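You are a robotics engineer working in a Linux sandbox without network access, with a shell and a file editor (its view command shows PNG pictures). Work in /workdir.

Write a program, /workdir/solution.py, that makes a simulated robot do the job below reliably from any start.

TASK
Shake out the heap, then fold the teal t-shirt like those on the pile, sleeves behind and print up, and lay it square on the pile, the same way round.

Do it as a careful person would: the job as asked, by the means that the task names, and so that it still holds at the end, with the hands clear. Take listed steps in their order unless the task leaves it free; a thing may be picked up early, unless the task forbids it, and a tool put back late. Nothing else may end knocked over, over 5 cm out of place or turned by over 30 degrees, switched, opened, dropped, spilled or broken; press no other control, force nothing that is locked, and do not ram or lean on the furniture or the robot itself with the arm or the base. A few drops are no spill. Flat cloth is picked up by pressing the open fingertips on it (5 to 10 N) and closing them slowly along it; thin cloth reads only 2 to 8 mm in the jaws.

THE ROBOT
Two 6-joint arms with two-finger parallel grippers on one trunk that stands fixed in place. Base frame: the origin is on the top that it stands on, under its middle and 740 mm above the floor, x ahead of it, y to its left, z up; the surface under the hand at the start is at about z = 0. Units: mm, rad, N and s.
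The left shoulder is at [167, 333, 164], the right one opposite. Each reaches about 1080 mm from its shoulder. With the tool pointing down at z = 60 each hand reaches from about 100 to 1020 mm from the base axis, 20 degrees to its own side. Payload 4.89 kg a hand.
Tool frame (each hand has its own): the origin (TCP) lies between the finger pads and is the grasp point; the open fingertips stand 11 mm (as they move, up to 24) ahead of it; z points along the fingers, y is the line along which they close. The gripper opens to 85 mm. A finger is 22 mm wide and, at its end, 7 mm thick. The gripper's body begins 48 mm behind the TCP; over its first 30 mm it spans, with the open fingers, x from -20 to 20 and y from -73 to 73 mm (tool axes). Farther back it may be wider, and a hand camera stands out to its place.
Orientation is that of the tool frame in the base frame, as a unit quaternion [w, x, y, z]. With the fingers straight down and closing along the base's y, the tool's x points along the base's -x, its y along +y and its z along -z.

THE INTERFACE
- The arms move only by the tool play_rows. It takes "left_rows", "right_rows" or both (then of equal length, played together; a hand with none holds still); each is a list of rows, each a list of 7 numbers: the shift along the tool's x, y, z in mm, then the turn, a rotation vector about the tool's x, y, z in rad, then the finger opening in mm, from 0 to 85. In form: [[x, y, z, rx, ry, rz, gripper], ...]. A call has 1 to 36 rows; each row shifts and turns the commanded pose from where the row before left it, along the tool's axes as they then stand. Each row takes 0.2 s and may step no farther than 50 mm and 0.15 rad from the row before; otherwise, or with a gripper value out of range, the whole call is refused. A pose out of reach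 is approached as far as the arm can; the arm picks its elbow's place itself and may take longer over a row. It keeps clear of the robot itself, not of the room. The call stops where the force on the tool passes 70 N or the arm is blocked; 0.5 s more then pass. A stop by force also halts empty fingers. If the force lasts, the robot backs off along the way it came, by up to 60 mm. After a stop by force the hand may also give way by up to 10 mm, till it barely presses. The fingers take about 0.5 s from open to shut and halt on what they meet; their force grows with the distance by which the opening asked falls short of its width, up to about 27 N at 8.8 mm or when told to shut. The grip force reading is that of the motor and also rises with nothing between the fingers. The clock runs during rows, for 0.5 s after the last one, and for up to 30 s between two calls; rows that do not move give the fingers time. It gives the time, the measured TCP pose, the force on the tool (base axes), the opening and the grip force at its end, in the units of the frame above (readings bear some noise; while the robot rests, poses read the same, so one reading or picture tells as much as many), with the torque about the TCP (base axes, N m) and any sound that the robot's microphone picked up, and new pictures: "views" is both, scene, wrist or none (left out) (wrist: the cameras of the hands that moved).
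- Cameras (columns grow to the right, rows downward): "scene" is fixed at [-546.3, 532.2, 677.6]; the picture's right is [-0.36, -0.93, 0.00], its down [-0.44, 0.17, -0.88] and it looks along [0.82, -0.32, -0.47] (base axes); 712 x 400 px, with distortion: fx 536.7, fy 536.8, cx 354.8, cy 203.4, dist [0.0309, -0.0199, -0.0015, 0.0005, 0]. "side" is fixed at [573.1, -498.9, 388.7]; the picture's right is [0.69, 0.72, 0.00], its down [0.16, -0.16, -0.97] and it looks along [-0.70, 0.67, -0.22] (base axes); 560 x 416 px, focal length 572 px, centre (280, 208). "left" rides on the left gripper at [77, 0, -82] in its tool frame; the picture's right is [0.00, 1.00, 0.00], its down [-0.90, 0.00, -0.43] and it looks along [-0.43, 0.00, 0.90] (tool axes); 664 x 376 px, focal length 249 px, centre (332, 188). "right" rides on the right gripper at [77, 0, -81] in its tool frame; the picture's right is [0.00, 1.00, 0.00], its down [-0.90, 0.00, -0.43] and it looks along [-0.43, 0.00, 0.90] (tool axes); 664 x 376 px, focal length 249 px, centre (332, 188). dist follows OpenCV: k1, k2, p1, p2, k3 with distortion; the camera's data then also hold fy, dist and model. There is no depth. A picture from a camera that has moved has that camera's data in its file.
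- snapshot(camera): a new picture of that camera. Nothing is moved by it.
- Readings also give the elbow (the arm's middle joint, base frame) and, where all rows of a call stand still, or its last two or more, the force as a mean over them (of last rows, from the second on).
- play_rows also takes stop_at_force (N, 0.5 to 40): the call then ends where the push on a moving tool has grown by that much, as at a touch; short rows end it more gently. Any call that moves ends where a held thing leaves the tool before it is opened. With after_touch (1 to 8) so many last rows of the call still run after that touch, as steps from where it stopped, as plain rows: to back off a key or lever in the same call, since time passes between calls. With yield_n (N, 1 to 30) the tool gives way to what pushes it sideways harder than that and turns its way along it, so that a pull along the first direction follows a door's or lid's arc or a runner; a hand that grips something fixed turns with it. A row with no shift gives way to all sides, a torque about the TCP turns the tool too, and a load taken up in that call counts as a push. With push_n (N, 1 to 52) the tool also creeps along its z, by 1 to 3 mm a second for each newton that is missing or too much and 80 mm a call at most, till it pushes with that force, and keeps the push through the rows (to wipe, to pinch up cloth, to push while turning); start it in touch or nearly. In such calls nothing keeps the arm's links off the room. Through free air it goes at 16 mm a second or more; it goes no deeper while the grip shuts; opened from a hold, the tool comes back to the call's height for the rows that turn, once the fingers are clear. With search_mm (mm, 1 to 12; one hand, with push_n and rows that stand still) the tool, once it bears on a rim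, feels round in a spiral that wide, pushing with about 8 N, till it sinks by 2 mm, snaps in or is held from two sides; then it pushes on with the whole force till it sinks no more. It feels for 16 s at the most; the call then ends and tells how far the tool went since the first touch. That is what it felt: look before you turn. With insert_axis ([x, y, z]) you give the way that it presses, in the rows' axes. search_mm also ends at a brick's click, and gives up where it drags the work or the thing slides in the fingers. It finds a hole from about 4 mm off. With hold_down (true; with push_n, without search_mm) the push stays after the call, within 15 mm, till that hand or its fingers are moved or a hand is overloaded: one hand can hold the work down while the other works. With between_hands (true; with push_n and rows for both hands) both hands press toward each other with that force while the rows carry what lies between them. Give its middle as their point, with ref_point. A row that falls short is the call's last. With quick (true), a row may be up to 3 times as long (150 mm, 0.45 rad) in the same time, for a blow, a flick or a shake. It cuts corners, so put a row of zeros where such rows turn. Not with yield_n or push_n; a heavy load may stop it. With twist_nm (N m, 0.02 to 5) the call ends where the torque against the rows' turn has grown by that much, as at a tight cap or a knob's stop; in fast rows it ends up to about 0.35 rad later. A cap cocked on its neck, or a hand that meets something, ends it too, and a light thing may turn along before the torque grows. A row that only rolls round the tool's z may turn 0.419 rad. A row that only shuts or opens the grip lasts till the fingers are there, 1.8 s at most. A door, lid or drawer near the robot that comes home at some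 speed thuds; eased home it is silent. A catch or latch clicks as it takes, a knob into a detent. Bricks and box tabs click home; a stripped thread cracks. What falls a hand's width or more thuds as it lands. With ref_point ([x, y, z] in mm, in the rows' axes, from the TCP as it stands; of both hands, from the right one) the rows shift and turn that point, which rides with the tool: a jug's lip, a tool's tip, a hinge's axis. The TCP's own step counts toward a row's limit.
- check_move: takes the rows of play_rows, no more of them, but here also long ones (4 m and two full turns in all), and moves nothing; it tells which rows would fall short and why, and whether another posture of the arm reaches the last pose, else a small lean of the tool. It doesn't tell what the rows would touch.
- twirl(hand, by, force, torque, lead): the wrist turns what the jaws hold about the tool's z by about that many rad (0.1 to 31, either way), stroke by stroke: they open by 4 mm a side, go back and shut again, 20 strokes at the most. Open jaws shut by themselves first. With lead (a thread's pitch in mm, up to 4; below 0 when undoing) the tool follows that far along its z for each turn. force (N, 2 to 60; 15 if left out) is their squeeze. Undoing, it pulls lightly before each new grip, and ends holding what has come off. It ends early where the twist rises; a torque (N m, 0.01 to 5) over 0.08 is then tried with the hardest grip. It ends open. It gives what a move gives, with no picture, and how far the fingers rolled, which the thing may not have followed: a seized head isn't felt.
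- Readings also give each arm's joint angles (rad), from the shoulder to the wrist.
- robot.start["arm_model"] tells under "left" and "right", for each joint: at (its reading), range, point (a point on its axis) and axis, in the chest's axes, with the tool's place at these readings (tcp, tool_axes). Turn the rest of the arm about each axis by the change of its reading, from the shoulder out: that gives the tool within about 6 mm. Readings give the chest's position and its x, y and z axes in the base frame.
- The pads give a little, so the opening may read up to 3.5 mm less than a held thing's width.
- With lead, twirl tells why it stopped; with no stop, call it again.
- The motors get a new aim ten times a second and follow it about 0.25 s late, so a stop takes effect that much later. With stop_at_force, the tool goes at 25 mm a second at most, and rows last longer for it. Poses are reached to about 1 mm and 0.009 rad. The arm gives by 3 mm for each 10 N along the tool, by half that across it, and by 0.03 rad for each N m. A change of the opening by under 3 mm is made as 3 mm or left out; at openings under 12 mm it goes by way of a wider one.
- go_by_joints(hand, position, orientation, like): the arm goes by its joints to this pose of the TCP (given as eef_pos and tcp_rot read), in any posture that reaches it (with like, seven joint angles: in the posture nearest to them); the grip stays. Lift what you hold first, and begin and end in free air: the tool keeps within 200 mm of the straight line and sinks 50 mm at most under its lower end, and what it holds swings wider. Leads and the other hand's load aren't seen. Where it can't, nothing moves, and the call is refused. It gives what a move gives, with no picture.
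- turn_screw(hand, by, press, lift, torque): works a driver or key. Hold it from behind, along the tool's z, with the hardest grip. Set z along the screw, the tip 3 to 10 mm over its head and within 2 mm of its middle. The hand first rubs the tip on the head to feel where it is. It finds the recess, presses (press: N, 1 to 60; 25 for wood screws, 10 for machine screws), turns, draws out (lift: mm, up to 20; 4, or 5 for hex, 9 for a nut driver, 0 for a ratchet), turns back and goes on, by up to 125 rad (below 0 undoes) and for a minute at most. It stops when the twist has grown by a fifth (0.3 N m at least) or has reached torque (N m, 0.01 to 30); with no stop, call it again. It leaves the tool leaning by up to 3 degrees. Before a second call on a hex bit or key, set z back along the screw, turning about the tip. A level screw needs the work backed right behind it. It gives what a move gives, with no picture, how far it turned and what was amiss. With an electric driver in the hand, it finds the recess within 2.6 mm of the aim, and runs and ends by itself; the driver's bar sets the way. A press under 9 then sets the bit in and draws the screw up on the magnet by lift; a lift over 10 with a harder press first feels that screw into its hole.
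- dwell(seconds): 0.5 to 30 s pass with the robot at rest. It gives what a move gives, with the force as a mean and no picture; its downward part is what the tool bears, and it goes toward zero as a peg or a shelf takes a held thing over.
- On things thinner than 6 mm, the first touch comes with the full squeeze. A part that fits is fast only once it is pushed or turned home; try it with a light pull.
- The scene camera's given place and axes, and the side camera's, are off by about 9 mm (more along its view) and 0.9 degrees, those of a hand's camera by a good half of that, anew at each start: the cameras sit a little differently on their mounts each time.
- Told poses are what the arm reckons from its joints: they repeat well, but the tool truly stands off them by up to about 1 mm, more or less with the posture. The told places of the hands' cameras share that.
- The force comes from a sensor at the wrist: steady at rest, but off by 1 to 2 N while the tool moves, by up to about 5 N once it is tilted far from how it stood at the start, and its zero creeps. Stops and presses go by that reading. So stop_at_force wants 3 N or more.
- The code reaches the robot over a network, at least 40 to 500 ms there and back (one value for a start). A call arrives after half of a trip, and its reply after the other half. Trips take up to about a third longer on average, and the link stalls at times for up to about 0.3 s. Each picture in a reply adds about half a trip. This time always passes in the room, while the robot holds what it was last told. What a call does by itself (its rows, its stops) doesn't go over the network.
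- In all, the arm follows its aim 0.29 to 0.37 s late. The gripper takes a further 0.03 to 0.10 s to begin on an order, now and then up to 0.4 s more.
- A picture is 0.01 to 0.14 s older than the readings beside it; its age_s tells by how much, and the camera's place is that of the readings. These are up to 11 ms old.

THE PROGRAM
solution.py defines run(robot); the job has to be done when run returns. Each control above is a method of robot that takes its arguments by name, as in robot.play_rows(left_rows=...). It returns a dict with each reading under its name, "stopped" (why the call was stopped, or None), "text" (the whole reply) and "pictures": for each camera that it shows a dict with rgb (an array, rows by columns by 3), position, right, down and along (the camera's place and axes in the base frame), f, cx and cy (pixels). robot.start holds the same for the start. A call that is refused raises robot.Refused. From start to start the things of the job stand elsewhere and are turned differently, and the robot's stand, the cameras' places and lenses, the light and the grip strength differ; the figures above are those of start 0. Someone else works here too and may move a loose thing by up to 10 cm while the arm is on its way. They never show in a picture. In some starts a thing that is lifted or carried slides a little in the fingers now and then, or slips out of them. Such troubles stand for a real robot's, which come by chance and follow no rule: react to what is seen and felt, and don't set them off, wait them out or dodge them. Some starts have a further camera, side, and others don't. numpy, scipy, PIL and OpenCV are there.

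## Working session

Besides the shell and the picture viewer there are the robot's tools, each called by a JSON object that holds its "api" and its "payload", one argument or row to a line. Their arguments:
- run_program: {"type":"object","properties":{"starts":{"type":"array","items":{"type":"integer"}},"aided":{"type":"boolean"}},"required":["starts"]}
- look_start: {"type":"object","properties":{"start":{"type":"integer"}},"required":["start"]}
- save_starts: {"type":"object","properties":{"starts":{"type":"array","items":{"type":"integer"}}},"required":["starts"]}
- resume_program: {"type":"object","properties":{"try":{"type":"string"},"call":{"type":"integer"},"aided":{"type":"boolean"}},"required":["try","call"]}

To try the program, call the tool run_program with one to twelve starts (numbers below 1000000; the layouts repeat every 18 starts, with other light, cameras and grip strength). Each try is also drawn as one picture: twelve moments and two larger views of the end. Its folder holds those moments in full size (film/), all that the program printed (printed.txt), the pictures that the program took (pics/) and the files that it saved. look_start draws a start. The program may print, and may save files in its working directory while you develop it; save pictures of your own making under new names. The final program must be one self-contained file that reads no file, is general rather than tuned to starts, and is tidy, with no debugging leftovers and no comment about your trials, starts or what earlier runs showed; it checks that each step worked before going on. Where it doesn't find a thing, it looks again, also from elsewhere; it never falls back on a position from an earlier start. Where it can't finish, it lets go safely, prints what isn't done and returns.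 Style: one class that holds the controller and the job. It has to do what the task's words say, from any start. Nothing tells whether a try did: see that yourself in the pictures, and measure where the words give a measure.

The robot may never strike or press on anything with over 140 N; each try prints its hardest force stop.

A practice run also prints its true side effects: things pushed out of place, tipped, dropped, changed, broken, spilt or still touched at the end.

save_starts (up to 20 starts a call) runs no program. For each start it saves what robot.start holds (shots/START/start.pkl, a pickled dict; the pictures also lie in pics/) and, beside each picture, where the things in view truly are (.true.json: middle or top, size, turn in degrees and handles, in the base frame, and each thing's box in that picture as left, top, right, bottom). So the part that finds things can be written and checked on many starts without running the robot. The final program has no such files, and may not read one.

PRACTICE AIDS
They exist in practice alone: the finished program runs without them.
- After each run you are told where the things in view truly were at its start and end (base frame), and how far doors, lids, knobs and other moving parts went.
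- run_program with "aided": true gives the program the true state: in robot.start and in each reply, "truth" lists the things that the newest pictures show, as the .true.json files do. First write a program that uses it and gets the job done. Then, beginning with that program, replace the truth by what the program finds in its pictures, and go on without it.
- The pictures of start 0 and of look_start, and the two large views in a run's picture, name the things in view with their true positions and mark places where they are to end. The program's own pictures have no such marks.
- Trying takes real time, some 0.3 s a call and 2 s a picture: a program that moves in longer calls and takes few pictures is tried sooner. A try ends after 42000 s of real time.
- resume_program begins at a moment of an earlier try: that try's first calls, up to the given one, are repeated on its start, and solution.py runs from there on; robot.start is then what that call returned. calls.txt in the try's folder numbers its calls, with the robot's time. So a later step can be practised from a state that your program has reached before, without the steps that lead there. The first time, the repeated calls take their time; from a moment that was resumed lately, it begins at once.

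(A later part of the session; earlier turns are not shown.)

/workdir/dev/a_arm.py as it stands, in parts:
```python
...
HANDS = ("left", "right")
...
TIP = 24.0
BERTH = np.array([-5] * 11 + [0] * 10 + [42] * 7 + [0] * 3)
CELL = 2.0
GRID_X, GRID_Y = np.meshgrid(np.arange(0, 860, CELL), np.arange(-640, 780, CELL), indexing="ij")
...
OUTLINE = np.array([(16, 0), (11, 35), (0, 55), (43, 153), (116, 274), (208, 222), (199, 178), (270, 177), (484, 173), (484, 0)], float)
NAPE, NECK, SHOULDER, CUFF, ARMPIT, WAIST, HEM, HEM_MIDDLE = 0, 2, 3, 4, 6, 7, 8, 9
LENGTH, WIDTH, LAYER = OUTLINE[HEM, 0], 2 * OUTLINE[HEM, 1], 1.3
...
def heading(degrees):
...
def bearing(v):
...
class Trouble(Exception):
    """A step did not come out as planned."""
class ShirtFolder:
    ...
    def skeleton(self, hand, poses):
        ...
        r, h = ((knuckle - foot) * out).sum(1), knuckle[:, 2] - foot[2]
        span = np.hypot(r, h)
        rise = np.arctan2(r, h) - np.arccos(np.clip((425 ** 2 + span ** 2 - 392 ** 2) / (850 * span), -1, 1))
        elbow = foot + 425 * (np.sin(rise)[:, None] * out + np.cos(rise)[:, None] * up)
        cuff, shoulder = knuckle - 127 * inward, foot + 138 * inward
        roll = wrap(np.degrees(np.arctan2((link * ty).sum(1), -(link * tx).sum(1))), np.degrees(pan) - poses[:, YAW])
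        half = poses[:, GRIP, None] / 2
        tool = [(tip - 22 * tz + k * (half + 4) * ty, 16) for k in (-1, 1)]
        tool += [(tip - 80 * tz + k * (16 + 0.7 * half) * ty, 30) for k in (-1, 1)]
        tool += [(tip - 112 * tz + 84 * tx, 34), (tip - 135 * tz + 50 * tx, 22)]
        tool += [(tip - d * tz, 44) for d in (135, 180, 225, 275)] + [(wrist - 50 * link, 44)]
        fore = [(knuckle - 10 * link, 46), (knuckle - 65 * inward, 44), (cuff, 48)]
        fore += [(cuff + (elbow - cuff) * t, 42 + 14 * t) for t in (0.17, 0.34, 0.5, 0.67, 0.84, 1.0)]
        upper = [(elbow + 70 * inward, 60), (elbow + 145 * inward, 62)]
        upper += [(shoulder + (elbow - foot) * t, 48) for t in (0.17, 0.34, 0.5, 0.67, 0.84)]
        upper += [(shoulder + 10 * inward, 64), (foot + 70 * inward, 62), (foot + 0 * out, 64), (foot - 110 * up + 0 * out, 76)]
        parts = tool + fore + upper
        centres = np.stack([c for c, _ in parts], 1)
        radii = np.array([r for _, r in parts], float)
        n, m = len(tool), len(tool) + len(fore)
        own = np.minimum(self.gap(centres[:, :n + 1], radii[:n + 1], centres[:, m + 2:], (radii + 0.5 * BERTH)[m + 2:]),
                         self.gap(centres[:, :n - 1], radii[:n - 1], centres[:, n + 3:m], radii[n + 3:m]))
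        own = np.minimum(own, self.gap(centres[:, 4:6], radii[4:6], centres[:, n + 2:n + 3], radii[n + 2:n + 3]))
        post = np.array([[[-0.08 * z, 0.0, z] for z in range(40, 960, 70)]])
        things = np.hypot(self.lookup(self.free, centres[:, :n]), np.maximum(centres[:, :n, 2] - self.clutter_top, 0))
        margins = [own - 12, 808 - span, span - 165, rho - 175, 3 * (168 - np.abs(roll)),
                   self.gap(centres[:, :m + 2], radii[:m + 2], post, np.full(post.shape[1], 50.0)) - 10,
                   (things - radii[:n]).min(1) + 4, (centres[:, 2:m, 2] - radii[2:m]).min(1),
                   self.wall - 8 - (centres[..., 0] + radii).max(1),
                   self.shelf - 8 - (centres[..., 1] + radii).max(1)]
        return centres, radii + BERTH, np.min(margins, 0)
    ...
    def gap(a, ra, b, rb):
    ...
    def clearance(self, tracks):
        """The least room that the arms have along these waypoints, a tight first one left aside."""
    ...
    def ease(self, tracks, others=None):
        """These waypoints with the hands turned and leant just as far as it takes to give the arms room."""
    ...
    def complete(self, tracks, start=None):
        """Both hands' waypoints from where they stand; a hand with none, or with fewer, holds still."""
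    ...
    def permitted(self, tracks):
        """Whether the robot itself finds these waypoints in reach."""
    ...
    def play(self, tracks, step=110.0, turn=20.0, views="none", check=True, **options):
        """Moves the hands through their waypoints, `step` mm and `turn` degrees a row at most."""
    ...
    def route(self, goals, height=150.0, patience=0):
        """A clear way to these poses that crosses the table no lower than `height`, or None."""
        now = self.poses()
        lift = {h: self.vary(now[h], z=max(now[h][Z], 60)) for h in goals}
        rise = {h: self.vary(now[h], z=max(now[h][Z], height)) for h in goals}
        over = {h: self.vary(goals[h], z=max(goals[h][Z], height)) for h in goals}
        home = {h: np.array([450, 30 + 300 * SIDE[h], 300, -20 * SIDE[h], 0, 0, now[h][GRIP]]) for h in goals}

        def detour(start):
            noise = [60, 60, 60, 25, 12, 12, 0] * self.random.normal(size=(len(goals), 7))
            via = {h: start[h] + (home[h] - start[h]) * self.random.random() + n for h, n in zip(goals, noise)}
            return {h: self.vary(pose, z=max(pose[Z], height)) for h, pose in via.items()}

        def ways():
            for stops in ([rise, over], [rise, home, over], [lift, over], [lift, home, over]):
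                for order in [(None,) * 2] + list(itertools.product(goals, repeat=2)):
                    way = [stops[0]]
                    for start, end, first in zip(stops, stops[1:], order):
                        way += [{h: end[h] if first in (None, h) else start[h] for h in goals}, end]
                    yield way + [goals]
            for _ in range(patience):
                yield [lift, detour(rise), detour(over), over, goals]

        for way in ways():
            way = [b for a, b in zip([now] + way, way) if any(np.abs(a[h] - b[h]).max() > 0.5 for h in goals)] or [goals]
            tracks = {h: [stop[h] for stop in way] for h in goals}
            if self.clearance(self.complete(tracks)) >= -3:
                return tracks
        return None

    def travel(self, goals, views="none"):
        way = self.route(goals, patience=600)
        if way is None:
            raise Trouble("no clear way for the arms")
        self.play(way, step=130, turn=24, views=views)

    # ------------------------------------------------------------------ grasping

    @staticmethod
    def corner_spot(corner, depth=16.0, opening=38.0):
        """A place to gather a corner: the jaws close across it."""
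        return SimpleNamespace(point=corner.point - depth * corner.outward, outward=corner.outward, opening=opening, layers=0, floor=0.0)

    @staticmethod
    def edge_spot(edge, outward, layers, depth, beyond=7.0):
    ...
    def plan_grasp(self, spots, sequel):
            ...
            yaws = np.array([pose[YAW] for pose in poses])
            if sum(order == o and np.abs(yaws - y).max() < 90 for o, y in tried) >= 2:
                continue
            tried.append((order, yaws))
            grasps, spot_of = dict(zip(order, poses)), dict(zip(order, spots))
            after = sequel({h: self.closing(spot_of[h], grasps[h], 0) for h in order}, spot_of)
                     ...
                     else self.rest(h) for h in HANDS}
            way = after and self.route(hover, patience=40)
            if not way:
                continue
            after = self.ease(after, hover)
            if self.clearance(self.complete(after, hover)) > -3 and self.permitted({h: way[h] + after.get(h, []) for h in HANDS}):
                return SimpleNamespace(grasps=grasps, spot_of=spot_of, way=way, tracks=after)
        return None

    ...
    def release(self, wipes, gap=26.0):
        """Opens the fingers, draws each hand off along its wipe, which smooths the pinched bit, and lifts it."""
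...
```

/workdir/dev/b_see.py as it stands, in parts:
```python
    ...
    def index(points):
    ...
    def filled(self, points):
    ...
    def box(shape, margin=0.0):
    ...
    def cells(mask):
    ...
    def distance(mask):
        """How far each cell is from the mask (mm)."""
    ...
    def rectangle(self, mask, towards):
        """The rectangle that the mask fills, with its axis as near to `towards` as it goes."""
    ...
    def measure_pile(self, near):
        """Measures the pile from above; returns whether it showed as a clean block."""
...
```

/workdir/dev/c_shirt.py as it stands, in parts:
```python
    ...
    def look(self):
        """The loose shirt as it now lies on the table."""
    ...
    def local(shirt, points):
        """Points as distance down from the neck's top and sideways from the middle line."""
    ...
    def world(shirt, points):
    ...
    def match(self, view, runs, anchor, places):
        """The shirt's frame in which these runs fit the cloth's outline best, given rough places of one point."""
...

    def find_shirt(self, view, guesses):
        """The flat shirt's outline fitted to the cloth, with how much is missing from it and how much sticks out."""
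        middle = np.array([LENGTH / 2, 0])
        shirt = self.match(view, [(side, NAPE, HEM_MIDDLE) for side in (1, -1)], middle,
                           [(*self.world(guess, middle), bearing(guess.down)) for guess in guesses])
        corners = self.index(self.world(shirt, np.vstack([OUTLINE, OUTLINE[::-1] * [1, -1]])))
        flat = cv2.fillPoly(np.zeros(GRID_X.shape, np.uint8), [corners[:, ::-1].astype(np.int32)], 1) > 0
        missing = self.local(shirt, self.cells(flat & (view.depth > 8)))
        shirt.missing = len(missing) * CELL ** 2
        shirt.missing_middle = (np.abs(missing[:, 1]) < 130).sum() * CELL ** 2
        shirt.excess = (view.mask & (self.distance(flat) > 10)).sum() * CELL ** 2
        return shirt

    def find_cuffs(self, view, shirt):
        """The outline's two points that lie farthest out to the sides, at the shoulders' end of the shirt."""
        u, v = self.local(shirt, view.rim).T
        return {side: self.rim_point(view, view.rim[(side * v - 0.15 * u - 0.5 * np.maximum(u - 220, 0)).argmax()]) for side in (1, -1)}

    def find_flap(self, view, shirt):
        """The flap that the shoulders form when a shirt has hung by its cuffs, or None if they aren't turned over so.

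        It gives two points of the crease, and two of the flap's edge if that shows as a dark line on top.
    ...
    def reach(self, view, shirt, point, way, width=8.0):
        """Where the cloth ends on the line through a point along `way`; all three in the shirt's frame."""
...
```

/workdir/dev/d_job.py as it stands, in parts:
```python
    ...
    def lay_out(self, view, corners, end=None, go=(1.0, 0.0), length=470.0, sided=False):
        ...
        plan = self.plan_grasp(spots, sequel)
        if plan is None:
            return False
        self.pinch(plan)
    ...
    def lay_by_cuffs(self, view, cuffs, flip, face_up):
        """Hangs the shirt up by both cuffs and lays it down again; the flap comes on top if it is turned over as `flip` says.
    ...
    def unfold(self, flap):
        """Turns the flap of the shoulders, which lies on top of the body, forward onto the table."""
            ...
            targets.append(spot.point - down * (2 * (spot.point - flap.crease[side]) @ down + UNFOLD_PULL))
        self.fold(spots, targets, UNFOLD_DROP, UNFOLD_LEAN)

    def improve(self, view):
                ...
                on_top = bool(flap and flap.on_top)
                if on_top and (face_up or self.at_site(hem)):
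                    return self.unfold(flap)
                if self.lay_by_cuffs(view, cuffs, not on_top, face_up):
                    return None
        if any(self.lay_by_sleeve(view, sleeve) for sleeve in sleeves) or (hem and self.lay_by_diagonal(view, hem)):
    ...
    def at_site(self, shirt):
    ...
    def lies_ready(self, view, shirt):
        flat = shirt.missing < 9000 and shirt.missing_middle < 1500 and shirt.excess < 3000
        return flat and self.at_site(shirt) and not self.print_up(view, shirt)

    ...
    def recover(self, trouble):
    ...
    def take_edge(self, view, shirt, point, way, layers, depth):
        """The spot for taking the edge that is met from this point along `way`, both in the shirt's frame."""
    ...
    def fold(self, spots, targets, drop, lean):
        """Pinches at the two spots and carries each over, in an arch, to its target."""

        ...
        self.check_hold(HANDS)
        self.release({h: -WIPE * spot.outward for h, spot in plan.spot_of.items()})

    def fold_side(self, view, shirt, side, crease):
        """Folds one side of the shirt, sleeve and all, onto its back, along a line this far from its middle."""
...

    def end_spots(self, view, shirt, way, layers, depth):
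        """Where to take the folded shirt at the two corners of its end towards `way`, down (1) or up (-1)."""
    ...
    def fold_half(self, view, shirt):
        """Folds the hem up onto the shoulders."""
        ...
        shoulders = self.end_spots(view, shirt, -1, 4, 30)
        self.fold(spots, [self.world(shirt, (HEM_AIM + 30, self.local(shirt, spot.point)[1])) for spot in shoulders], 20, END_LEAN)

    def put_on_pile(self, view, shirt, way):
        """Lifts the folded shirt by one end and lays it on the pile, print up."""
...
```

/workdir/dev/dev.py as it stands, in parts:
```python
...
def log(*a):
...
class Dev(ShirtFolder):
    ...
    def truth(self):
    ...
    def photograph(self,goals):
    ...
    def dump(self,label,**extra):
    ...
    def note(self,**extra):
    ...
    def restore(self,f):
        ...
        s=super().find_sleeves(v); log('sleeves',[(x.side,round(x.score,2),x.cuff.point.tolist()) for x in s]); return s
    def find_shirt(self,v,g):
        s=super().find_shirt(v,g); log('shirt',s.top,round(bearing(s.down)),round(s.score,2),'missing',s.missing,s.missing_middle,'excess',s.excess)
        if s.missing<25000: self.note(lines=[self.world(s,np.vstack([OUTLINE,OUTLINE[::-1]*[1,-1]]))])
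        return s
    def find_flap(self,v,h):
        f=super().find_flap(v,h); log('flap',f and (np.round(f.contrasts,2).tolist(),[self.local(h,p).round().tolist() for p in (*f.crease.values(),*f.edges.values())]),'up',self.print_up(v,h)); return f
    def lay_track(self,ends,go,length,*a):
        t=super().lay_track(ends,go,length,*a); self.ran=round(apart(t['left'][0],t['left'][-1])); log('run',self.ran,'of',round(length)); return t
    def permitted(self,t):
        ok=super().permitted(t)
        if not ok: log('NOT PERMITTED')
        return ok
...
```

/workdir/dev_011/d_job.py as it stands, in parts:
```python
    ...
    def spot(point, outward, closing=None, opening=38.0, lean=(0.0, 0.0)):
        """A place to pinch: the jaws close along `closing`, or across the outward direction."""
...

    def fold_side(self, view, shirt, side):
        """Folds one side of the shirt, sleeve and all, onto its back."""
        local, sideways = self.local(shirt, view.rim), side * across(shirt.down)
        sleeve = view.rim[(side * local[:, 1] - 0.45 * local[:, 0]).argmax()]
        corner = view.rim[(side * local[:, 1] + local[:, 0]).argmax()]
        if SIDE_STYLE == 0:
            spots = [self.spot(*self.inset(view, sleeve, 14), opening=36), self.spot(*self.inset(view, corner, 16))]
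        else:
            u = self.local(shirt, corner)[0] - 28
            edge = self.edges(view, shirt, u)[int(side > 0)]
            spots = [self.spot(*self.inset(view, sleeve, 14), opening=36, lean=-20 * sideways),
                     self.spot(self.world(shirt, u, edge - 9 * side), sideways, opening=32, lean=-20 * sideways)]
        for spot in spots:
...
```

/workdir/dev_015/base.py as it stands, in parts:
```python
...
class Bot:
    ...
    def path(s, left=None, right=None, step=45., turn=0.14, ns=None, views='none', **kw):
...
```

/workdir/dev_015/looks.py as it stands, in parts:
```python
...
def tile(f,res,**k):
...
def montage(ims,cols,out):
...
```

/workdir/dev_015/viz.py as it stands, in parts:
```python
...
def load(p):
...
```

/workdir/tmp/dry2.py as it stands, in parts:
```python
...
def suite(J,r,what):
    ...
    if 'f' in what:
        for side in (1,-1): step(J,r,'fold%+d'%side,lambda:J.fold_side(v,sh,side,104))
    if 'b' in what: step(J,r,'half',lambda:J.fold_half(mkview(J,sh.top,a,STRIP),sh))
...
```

View /workdir/runs/017_start2/film.png

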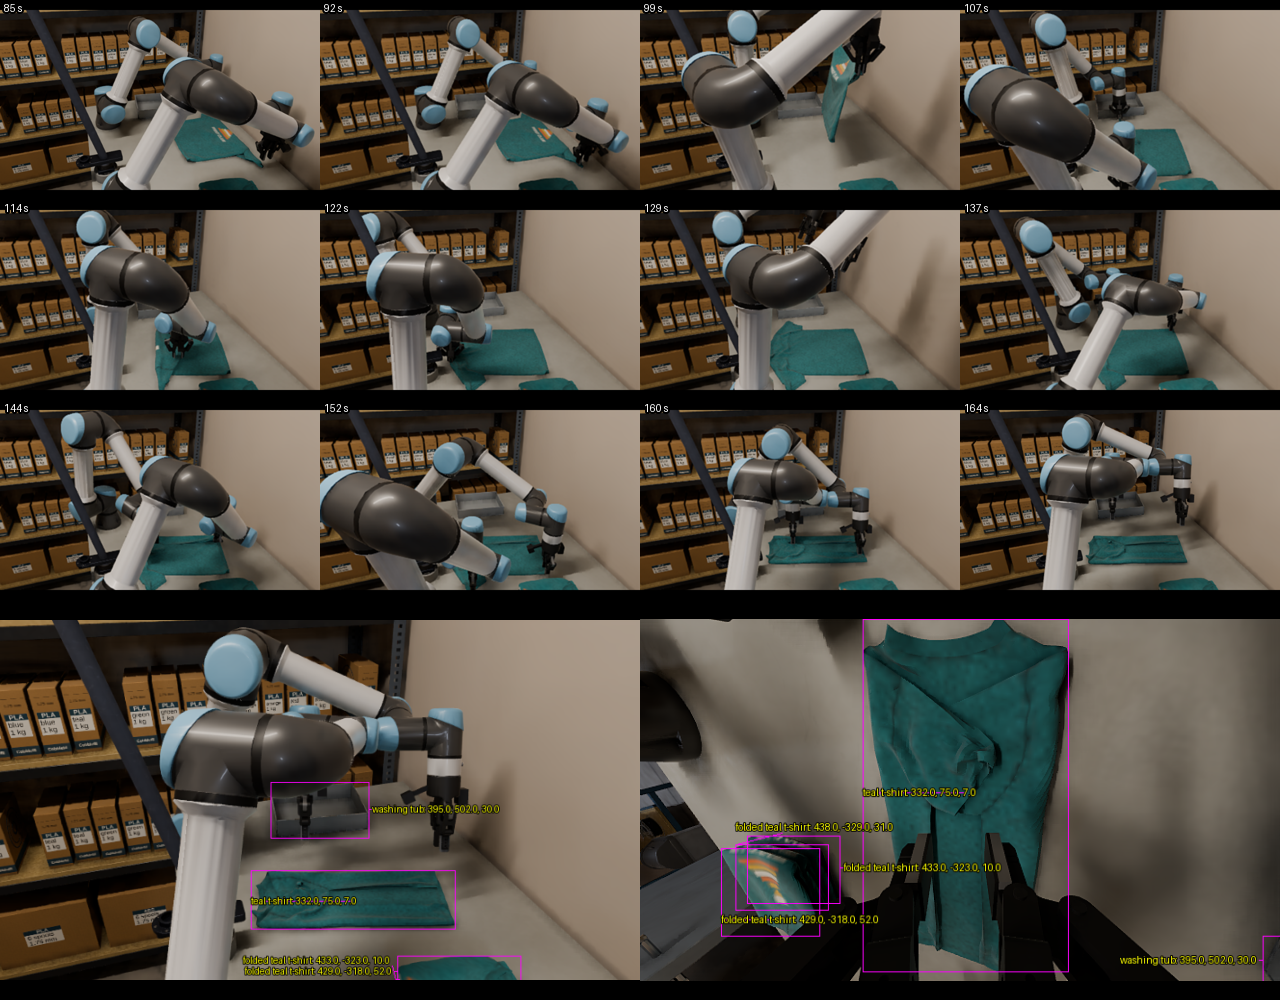

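```bash
cd /workdir; ls runs/017_start2/ runs/017_start2/pics | head -40; python3 - <<'E'
import cv2,pickle,numpy as np
a=pickle.load(open('/workdir/runs/017_start2/look08.pkl','rb')); b=pickle.load(open('/workdir/runs/017_start2/look09.pkl','rb'))
import sys; sys.path.insert(0,'/workdir/dev'); import looks
ims=[looks.tile('/workdir/runs/017_start2/look0%d.pkl'%k,0.8,xr=(90,660),yr=(-200,400)) for k in (8,9)]
looks.montage(ims,2,'/workdir/tmp/a.png')
E
```

```text
runs/017_start2/:
calls.txt
film
film.png
log.txt
look08.pkl
look09.pkl
pics
printed.txt
solution.py

runs/017_start2/pics:
077_left.json
077_left.png
077_right.json
077_right.png
079_left.json
079_left.png
079_right.json
079_right.png
080_left.json
080_left.png
080_right.json
080_right.png
090_left.json
090_left.png
090_right.json
090_right.png
091_left.json
091_left.png
091_right.json
091_right.png
100_left.json
100_left.png
100_right.json
100_right.png
```

View /workdir/tmp/a.png

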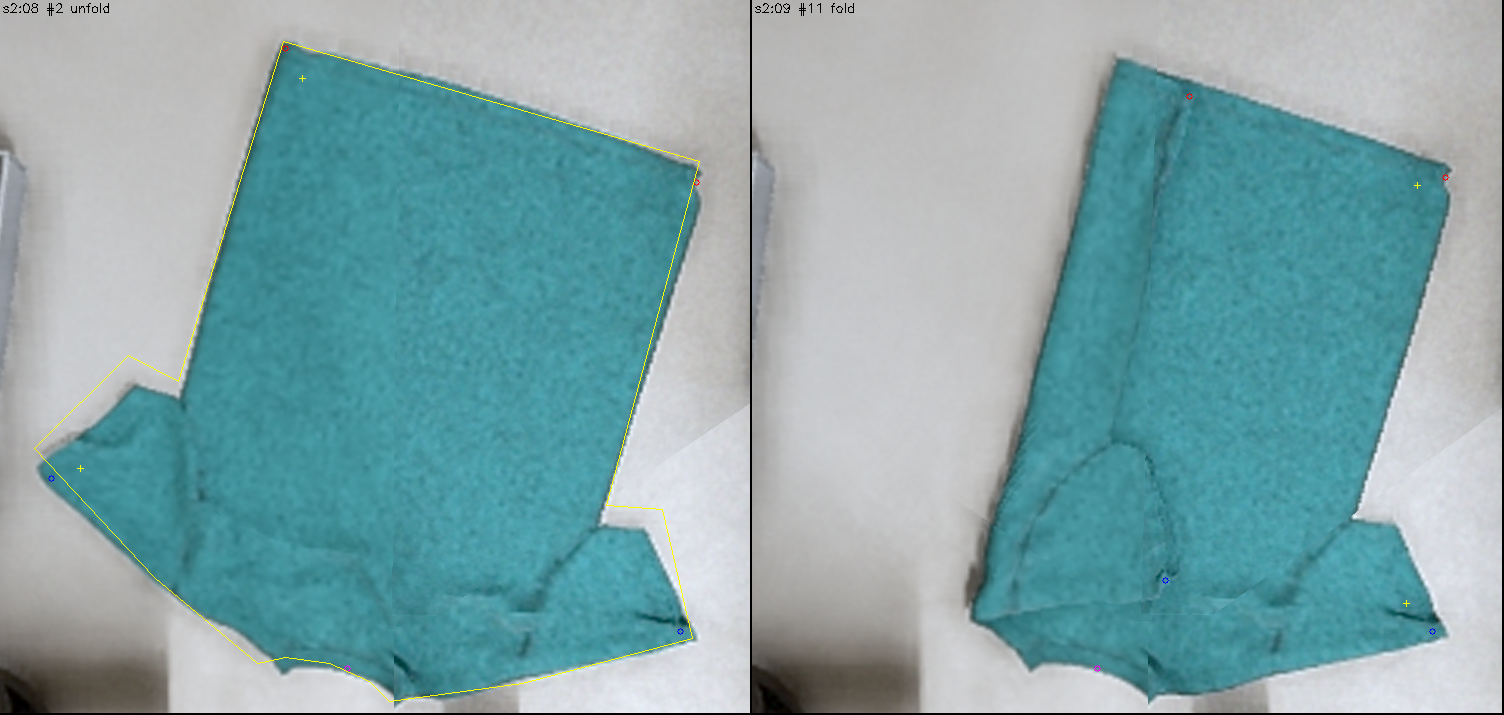

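View /workdir/runs/017_start2/pics/100_right.png

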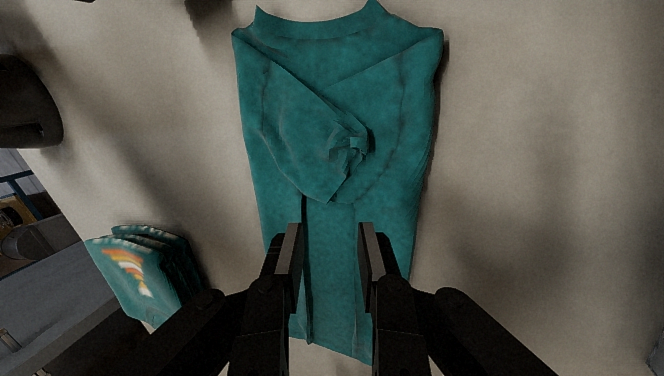

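```bash
cd /workdir; grep -h "TROUBLE" runs/015_start*/log.txt | sort | uniq -c; for s in 2 9 6 10; do grep -n -B3 "TROUBLE" runs/015_start$s/log.txt | grep -v "   T" | cut -c1-230 | head -8; done
```

```text
      1 TROUBLE stopped in row 12 (left hand): the held thing left the tool; the commanded pose is now the measured one
      1 TROUBLE stopped in row 5 (left hand): the held thing left the tool; the commanded pose is now the measured one
      2 TROUBLE the fingers hold no cloth
      9 TROUBLE the shirt could not be spread out
32-#14 t=40.0 w=417 stopped in row 5 (left hand): the held t l:[345.7,-3.2,339.1,-20.3,2.7,-3.3] F[0,0.1,-0.3] M[0,-0.01,-0.01] g0.0 r:[419.7,-359.6,379.3,0.5,-0.6,-0.1] F[-0.1,0.7,0.6] M[-0.12,-0.01,-0.01] g85.3
34:TROUBLE stopped in row 5 (left hand): the held thing left the tool; the commanded pose is now the measured one
--
242-#104 t=227.7 w=6352  l:[691.3,366.5,58.6,82.5,0,0.2] F[0.1,0,-0.5] M[-0.03,0.04,-0.01] g29.2 r:[690,-186.1,57,91.3,-0.2,-0.4] F[-0.6,0.6,0.3] M[-0.08,-0.07,-0.06] g29.5
244:TROUBLE the shirt could not be spread out
80-#34 t=80.2 w=2106 stopped in row 12 (left hand): the held  l:[613.5,105.8,499.8,-141.8,5.9,-3.2] F[1.3,-0.6,-0.3] M[0.07,0.19,-0.02] g0.0 r:[306,-11.8,500.1,1.3,-0.1,1.1] F[0,-1.5,-0.3] M[0.23,-0.01,0.0] g3.1
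82:TROUBLE stopped in row 12 (left hand): the held thing left the tool; the commanded pose is now the measured one
--
239-#102 t=220.4 w=6549  l:[309.4,-205.3,56,25,-0,0.2] F[0.2,0.2,-0.9] M[-0.01,0.04,-0.01] g29.7 r:[643.2,-175.7,57.3,129.3,1.3,1.8] F[-0.2,-0.9,-1.4] M[0.15,-0.04,-0.04] g30.1
241:TROUBLE the shirt could not be spread out
58-#25 t=69.2 w=1785 stopped in row 10 (left hand): the force l:[440.1,314,507.9,85.9,-0.1,-0.1] F[0,0.2,0.2] M[-0.05,0,0.0] g0.0 r:[439.3,-165.9,506.8,96.9,0,-0.3] F[0.1,0.6,-0.8] M[-0.07,0,0.02] g4.0
60:TROUBLE the fingers hold no cloth
--
232-#98 t=228.4 w=7134  l:[450.5,320,56.9,-160.2,-0.2,1.8] F[0.2,0.2,-0.4] M[-0.05,0.03,-0.02] g30.0 r:[700.9,108.9,57,-58.3,-3.6,-0.9] F[-0.1,0.5,0.5] M[-0.05,0.01,0.01] g30.4
234:TROUBLE the shirt could not be spread out
104-#45 t=101.8 w=3139  l:[745.8,195.7,1.9,22.8,11,4.7] F[0.8,2.9,6.9] M[-0.06,0.15,-0.03] g0.0 r:[511.4,-137.7,2.1,57.6,0.3,0.2] F[1.4,0.4,6.6] M[0.02,-0.03,0.02] g4.9
106:TROUBLE the fingers hold no cloth
--
238-#102 t=228.9 w=7030  l:[197.1,-179.7,57.5,101.6,-0.2,-1.9] F[0,0.2,-0.5] M[0,0.01,-0.01] g30.0 r:[539.6,-267.6,56.4,-12.4,-1.1,0.4] F[0.1,-0.1,-0.8] M[0.04,0,0.01] g28.4
240:TROUBLE the shirt could not be spread out
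```

```bash
cd /workdir; python3 - <<'E'
p='/workdir/dev/a_arm.py'; s=open(p).read()
s=s.replace("BERTH = np.array([-5] * 11 + [0] * 10 + [42] * 7 + [0] * 3)","BERTH = np.array([-5] * 13 + [0] * 10 + [42] * 7 + [0] * 3)")
s=s.replace('''        tool += [(tip - 80 * tz + k * (16 + 0.7 * half) * ty, 30) for k in (-1, 1)]
''','''        tool += [(tip - 55 * tz + k * (20 + 0.8 * half) * ty, 21) for k in (-1, 1)]
        tool += [(tip - 80 * tz + k * (16 + 0.7 * half) * ty, 30) for k in (-1, 1)]
''')
s=s.replace("self.gap(centres[:, 4:6], radii[4:6], centres[:, n + 2:n + 3]","self.gap(centres[:, 6:8], radii[6:8], centres[:, n + 2:n + 3]")
old=s[s.index("        for way in ways():"):s.index("    # ------------------------------------------------------------------ grasping")]
new='''        refusals = 0
        for way in ways():
            way = [b for a, b in zip([now] + way, way) if any(np.abs(a[h] - b[h]).max() > 0.5 for h in goals)] or [goals]
            tracks = {h: [stop[h] for stop in way] for h in goals}
            if self.clearance(self.complete(tracks)) >= -3:
                if self.permitted(tracks):
                    return tracks
                refusals += 1
                if refusals > 3 + patience / 20:
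                    break
        return None

    def travel(self, goals, views="none"):
        way = self.route(goals, patience=600)
        if way is None:
            raise Trouble("no clear way for the arms")
        self.play(way, step=130, turn=24, views=views)

'''
s=s.replace(old,new)
s=s.replace('''            way = after and self.route(hover, patience=40)
            if not way:
                continue
            after = self.ease(after, hover)
            if self.clearance(self.complete(after, hover)) > -3 and self.permitted({h: way[h] + after.get(h, []) for h in HANDS}):
                return''','''            after = after and self.ease(after, hover)
            way = after and self.clearance(self.complete(after, hover)) > -3 and self.route(hover, patience=40)
            if way and self.permitted({h: way[h] + after.get(h, []) for h in HANDS}):
                return''')
open(p,'w').write(s)

p='/workdir/dev/c_shirt.py'; s=open(p).read()
old=s[s.index("    def find_shirt("):s.index("    def find_cuffs(")]
new='''    def find_shirt(self, view, guesses):
        """The frame in which the flat shirt's whole outline fits the cloth best."""
        middle = np.array([LENGTH / 2, 0])
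        return self.match(view, [(side, NAPE, HEM_MIDDLE) for side in (1, -1)], middle,
                          [(*self.world(guess, middle), bearing(guess.down)) for guess in guesses])

    def misfit(self, view, shirt, left=300.0, right=300.0, length=LENGTH):
        """By how much (mm²) the cloth falls short of the shirt's outline, folded in to these limits, and exceeds it."""
        outline = np.vstack([OUTLINE, OUTLINE[::-1] * [1, -1]])
        flat = cv2.fillPoly(np.zeros(GRID_X.shape, np.uint8), [self.index(self.world(shirt, outline))[:, ::-1].astype(np.int32)], 1) > 0
        flat &= self.filled(self.world(shirt, [(-10, left), (length + 1, left), (length + 1, -right), (-10, -right)]))
        missing = self.local(shirt, self.cells(flat & (view.depth > 8)))
        beyond = self.local(shirt, self.cells(view.mask & (self.distance(flat) > 12)))
        return SimpleNamespace(missing=len(missing) * CELL ** 2, missing_middle=(np.abs(missing[:, 1]) < 130).sum() * CELL ** 2,
                               excess=((beyond[:, 0] > 0) | (np.abs(beyond[:, 1]) > min(left, right))).sum() * CELL ** 2)

'''
s=s.replace(old,new); open(p,'w').write(s)

p='/workdir/dev/d_job.py'; s=open(p).read()
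s=s.replace('''        flat = shirt.missing < 9000 and shirt.missing_middle < 1500 and shirt.excess < 3000
''','''        off = self.misfit(view, shirt)
        flat = off.missing < 9000 and off.missing_middle < 1500 and off.excess < 3500
''')
s=s.replace('''        self.fold(spots, targets, UNFOLD_DROP, UNFOLD_LEAN)''','''        return self.fold(spots, targets, UNFOLD_DROP, UNFOLD_LEAN)''')
s=s.replace('''                if on_top and (face_up or self.at_site(hem)):
                    return self.unfold(flap)
                if self.lay_by_cuffs(view, cuffs, not on_top, face_up):
                    return None''','''                if on_top and (face_up or self.at_site(hem)) and self.unfold(flap):
                    return None
                if self.lay_by_cuffs(view, cuffs, not on_top, face_up):
                    return None''')
s=s.replace('''        """Pinches at the two spots and carries each over, in an arch, to its target."""''','''        """Pinches at the two spots and carries each over, in an arch, to its target. Returns False if this is out of reach."""''')
s=s.replace('''        if plan is None:
            raise Trouble("the fold is out of reach")''','''        if plan is None:
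            return False''')
s=s.replace('''        self.release({h: -WIPE * spot.outward for h, spot in plan.spot_of.items()})
''','''        self.release({h: -WIPE * spot.outward for h, spot in plan.spot_of.items()})
        return True
''')
old=s[s.index("    def fold_side("):s.index("    def end_spots(")]
new='''    def fold_side(self, view, shirt, side):
        """Folds one side of the shirt, sleeve and all, onto its back."""
        u, v = (self.local(shirt, view.rim) * [1, side]).T
        cuff, corner = u[(v - 0.2 * u).argmax()], u[(v + 1.5 * u).argmax()]
        for below, above in ((14, 22), (36, 22), (14, 50), (58, 22), (40, 60)):
            spots = [self.take_edge(view, shirt, (at, 0), (0, side), 2, 26) for at in (cuff + below, corner - above)]
            places = [self.local(shirt, spot.point) for spot in spots]
            if self.fold(spots, [self.world(shirt, (u, side * (2 * CREASE + 6) - v)) for u, v in places], 14, END_LEAN):
                return True
        return False

'''
s=s.replace(old,new)
s=s.replace("        self.fold(spots, [self.world(shirt, (HEM_AIM","        return self.fold(spots, [self.world(shirt, (HEM_AIM")
s=s.replace('''    def put_on_pile(''','''    def fold_up(self, view, shirt):
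        """Folds both sides in and then the hem up, checking the outline after each fold; returns the last view."""
        half, limits = self.pile.width / 2 + 3, {}
        for fold, limit in ((lambda: self.fold_side(view, shirt, 1), {"left": half}),
                            (lambda: self.fold_side(view, shirt, -1), {"right": half}),
                            (lambda: self.fold_half(view, shirt), {"length": LENGTH / 2})):
            for tries_left in (2, 1, 0):
                try:
                    if not fold():
                        raise Trouble("a fold is out of reach")
                    break
                except Trouble as trouble:
                    self.recover(trouble)
                    view = self.look()
                    off = self.misfit(view, shirt, **limits)
                    if not tries_left or off.missing_middle > 2000 or off.missing > 10000 or off.excess > 4000:
                        raise
            view = self.look()
            limits.update(limit)
            off = self.misfit(view, shirt, **limits)
            if off.missing_middle > 3000 or off.excess > (4000 if len(limits) < 2 else 2000):
                raise Trouble("a fold has come out askew")
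        return view

    def put_on_pile(''')
open(p,'w').write(s)

p='/workdir/dev/dev.py'; s=open(p).read()
old=s[s.index("    def find_shirt("):s.index("    def find_flap(")]
new='''    def find_shirt(self,v,g):
        s=super().find_shirt(v,g); log('shirt',s.top,round(bearing(s.down)),round(s.score,2))
        if s.score>0.45: self.note(lines=[self.world(s,np.vstack([OUTLINE,OUTLINE[::-1]*[1,-1]]))])
        self.frame=s; return s
    def misfit(self,v,s,**k):
        o=super().misfit(v,s,**k); log('misfit',list(k),o.missing,o.missing_middle,o.excess)
        if k: log('edges',*[[round(self.reach(v,s,np.array([u,0]),np.array([0,side]))[1]) for u in (40,120,200,350,450) if u<k.get('length',500)] for side in (1,-1)])
        if 'length' in k:
            b=self.rectangle(v.mask,s.down); t=self.truth(); log('block',b.length,b.width,round(b.fill,2),*([self.local(s,np.array(t['own_corners'])[:,:2]),self.local(s,np.array(t['neck'][:2])),t['top_z']] if t else []))
        return o
'''
s=s.replace(old,new); open(p,'w').write(s)
E
cat > dev/x3.py <<'E'
UNFOLD_PULL=15; UNFOLD_DROP=10; UNFOLD_LEAN=20
ROUNDS=9; WIPE=16; END_LEAN=20; HELD_END=1; PILE_DEPTH=36; PILE_LEAN=20; PILE_WIPE=22; HEM_AIM=-6; CREASE=97
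def endlook(J):
    p=J.pile; J.last=[]
    J.photograph({"right": (p.centre[X] + 90, p.centre[Y], 330, 0, -18, 0),"left": (p.centre[X] + 115, p.centre[Y] + 330, 330, 0, -18, -20)}); J.dump('end',lines=[J.box(p)])
    t=J.truth(); P=SimpleNamespace(top=p.centre,down=p.axis); log('END',t, 'neck',J.local(P,np.array(t['neck'][:2])))
def run(robot):
    J=Dev(robot); J.restore('/workdir/runs/017_start2/look09.pkl'); J.story=[]; J.grip={h:28. for h in HANDS}
    shirt=SimpleNamespace(top=np.array([116.0,141.6]),down=heading(-16.2))
    try:
        view=J.look(); J.misfit(view,shirt,left=104,right=104); J.fold_half(view,shirt); view=J.look(); J.misfit(view,shirt,left=104,right=104,length=242)
        J.measure_pile(J.pile.centre); J.put_on_pile(view,shirt,HELD_END); endlook(J)
    except Trouble as e: print('TROUBLE',e); log('TROUBLE',str(e))
    except Exception: log(traceback.format_exc()); print('CRASH')
    print(*J.story)
E
sh dev/build.sh x3; sed -i "s/J.fold_side(v,sh,side,104)/J.fold_side(v,sh,side)/" tmp/dry2.py; grep "^shirt" runs/017_start2/log.txt
(python3 tmp/dry3.py kfbp 5,0,4,7,1,2,3,6 > tmp/o1 2>&1 & python3 tmp/dry3.py kfbp 8,9,10,11,14,15,17 > tmp/o2 2>&1; wait); cat tmp/o1 tmp/o2 | sed 's/ [lr][lr]0\/0//g'
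```

```text
shirt [114.0, 141.1] -16 0.6 missing 2376.0 72.0 excess 56.0
Traceback (most recent call last):
  File "/workdir/tmp/dry3.py", line 2, in <module>
    from dry2 import *
  File "/workdir/tmp/dry2.py", line 6, in <module>
    if os.path.exists('log.txt'): os.remove('log.txt')
                                  ~~~~~~~~~^^^^^^^^^^^
FileNotFoundError: [Errno 2] No such file or directory: 'log.txt'

s 8 site [210.  70.] -4 free 56 44 AK:>2/0 go176[405] unfold:>17/24 fold+1: lr0/6>19/19 fold-1:>19/19 half:>16/16 pile-1:>36/34[214] pile+1:>12/22[218]
s 9 site [200.  90.] -8 free 46 48 AK:>1/0 go172[405] unfold:>17/21 fold+1:>19/19 fold-1:>21/20 half:>13/17 pile-1:>35/35[215] pile+1:>29/39[218]
s 10 site [200. -60.] 28 free 144 34 AK:>8/0 go-152[376] unfold:>19/19 fold+1: lr22/0>13/19 fold-1:>19/19 half:>18/18 pile-1:>29/33[214] pile+1:>16/21[217]
s 11 site [180. 180.] -16 free 92 50 AK:>2/0 go164[405] unfold:>8/16 fold+1: lr0/5>20/19 fold-1:>23/21 half:>6/12 pile-1: lr22/6>34/35[215] pile+1:>16/19[218]
s 14 site [190. 290.] -32 free 38 63 AK:>3/5 go148[376] unfold:>13/8 fold+1:>19/19 fold-1:>20/19 half:>19/13 pile-1:NO pile+1:>14/16[218]
s 15 site [190.  60.] -12 free 41 75 AK:>2/0 go168[405] unfold:>16/19 fold+1:>19/20 fold-1:>19/20 half:>16/18 pile-1:>35/35[214] pile+1:>7/14[218]
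s 17 site [180. 210.] -20 free 50 71 AK:>1/0 go160[390] unfold:>4/14 fold+1: lr0/13>19/19 fold-1:>19/19 half:>7/10 pile-1:NO pile+1:>11/21[218]
```

```bash
cd /workdir; wc -l dev/*.py; cat dev/x3.py
```

```text
   438 dev/a_arm.py
   259 dev/b_see.py
   131 dev/base.py
   171 dev/c_shirt.py
   371 dev/core.py
   334 dev/d_job.py
    71 dev/dev.py
    12 dev/e1.py
    13 dev/e2.py
    31 dev/e3.py
    78 dev/e4.py
    28 dev/e5.py
   107 dev/e6.py
    15 dev/e7.py
    30 dev/fake.py
    21 dev/hooks.py
    33 dev/kin.py
    43 dev/looks.py
    13 dev/mont.py
    26 dev/viz.py
    19 dev/x1.py
    10 dev/x2.py
    15 dev/x3.py
  2269 total
UNFOLD_PULL=15; UNFOLD_DROP=10; UNFOLD_LEAN=20
ROUNDS=9; WIPE=16; END_LEAN=20; HELD_END=1; PILE_DEPTH=36; PILE_LEAN=20; PILE_WIPE=22; HEM_AIM=-6; CREASE=97
def endlook(J):
    p=J.pile; J.last=[]
    J.photograph({"right": (p.centre[X] + 90, p.centre[Y], 330, 0, -18, 0),"left": (p.centre[X] + 115, p.centre[Y] + 330, 330, 0, -18, -20)}); J.dump('end',lines=[J.box(p)])
    t=J.truth(); P=SimpleNamespace(top=p.centre,down=p.axis); log('END',t, 'neck',J.local(P,np.array(t['neck'][:2])))
def run(robot):
    J=Dev(robot); J.restore('/workdir/runs/017_start2/look09.pkl'); J.story=[]; J.grip={h:28. for h in HANDS}
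    shirt=SimpleNamespace(top=np.array([116.0,141.6]),down=heading(-16.2))
    try:
        view=J.look(); J.misfit(view,shirt,left=104,right=104); J.fold_half(view,shirt); view=J.look(); J.misfit(view,shirt,left=104,right=104,length=242)
        J.measure_pile(J.pile.centre); J.put_on_pile(view,shirt,HELD_END); endlook(J)
    except Trouble as e: print('TROUBLE',e); log('TROUBLE',str(e))
    except Exception: log(traceback.format_exc()); print('CRASH')
    print(*J.story)
```

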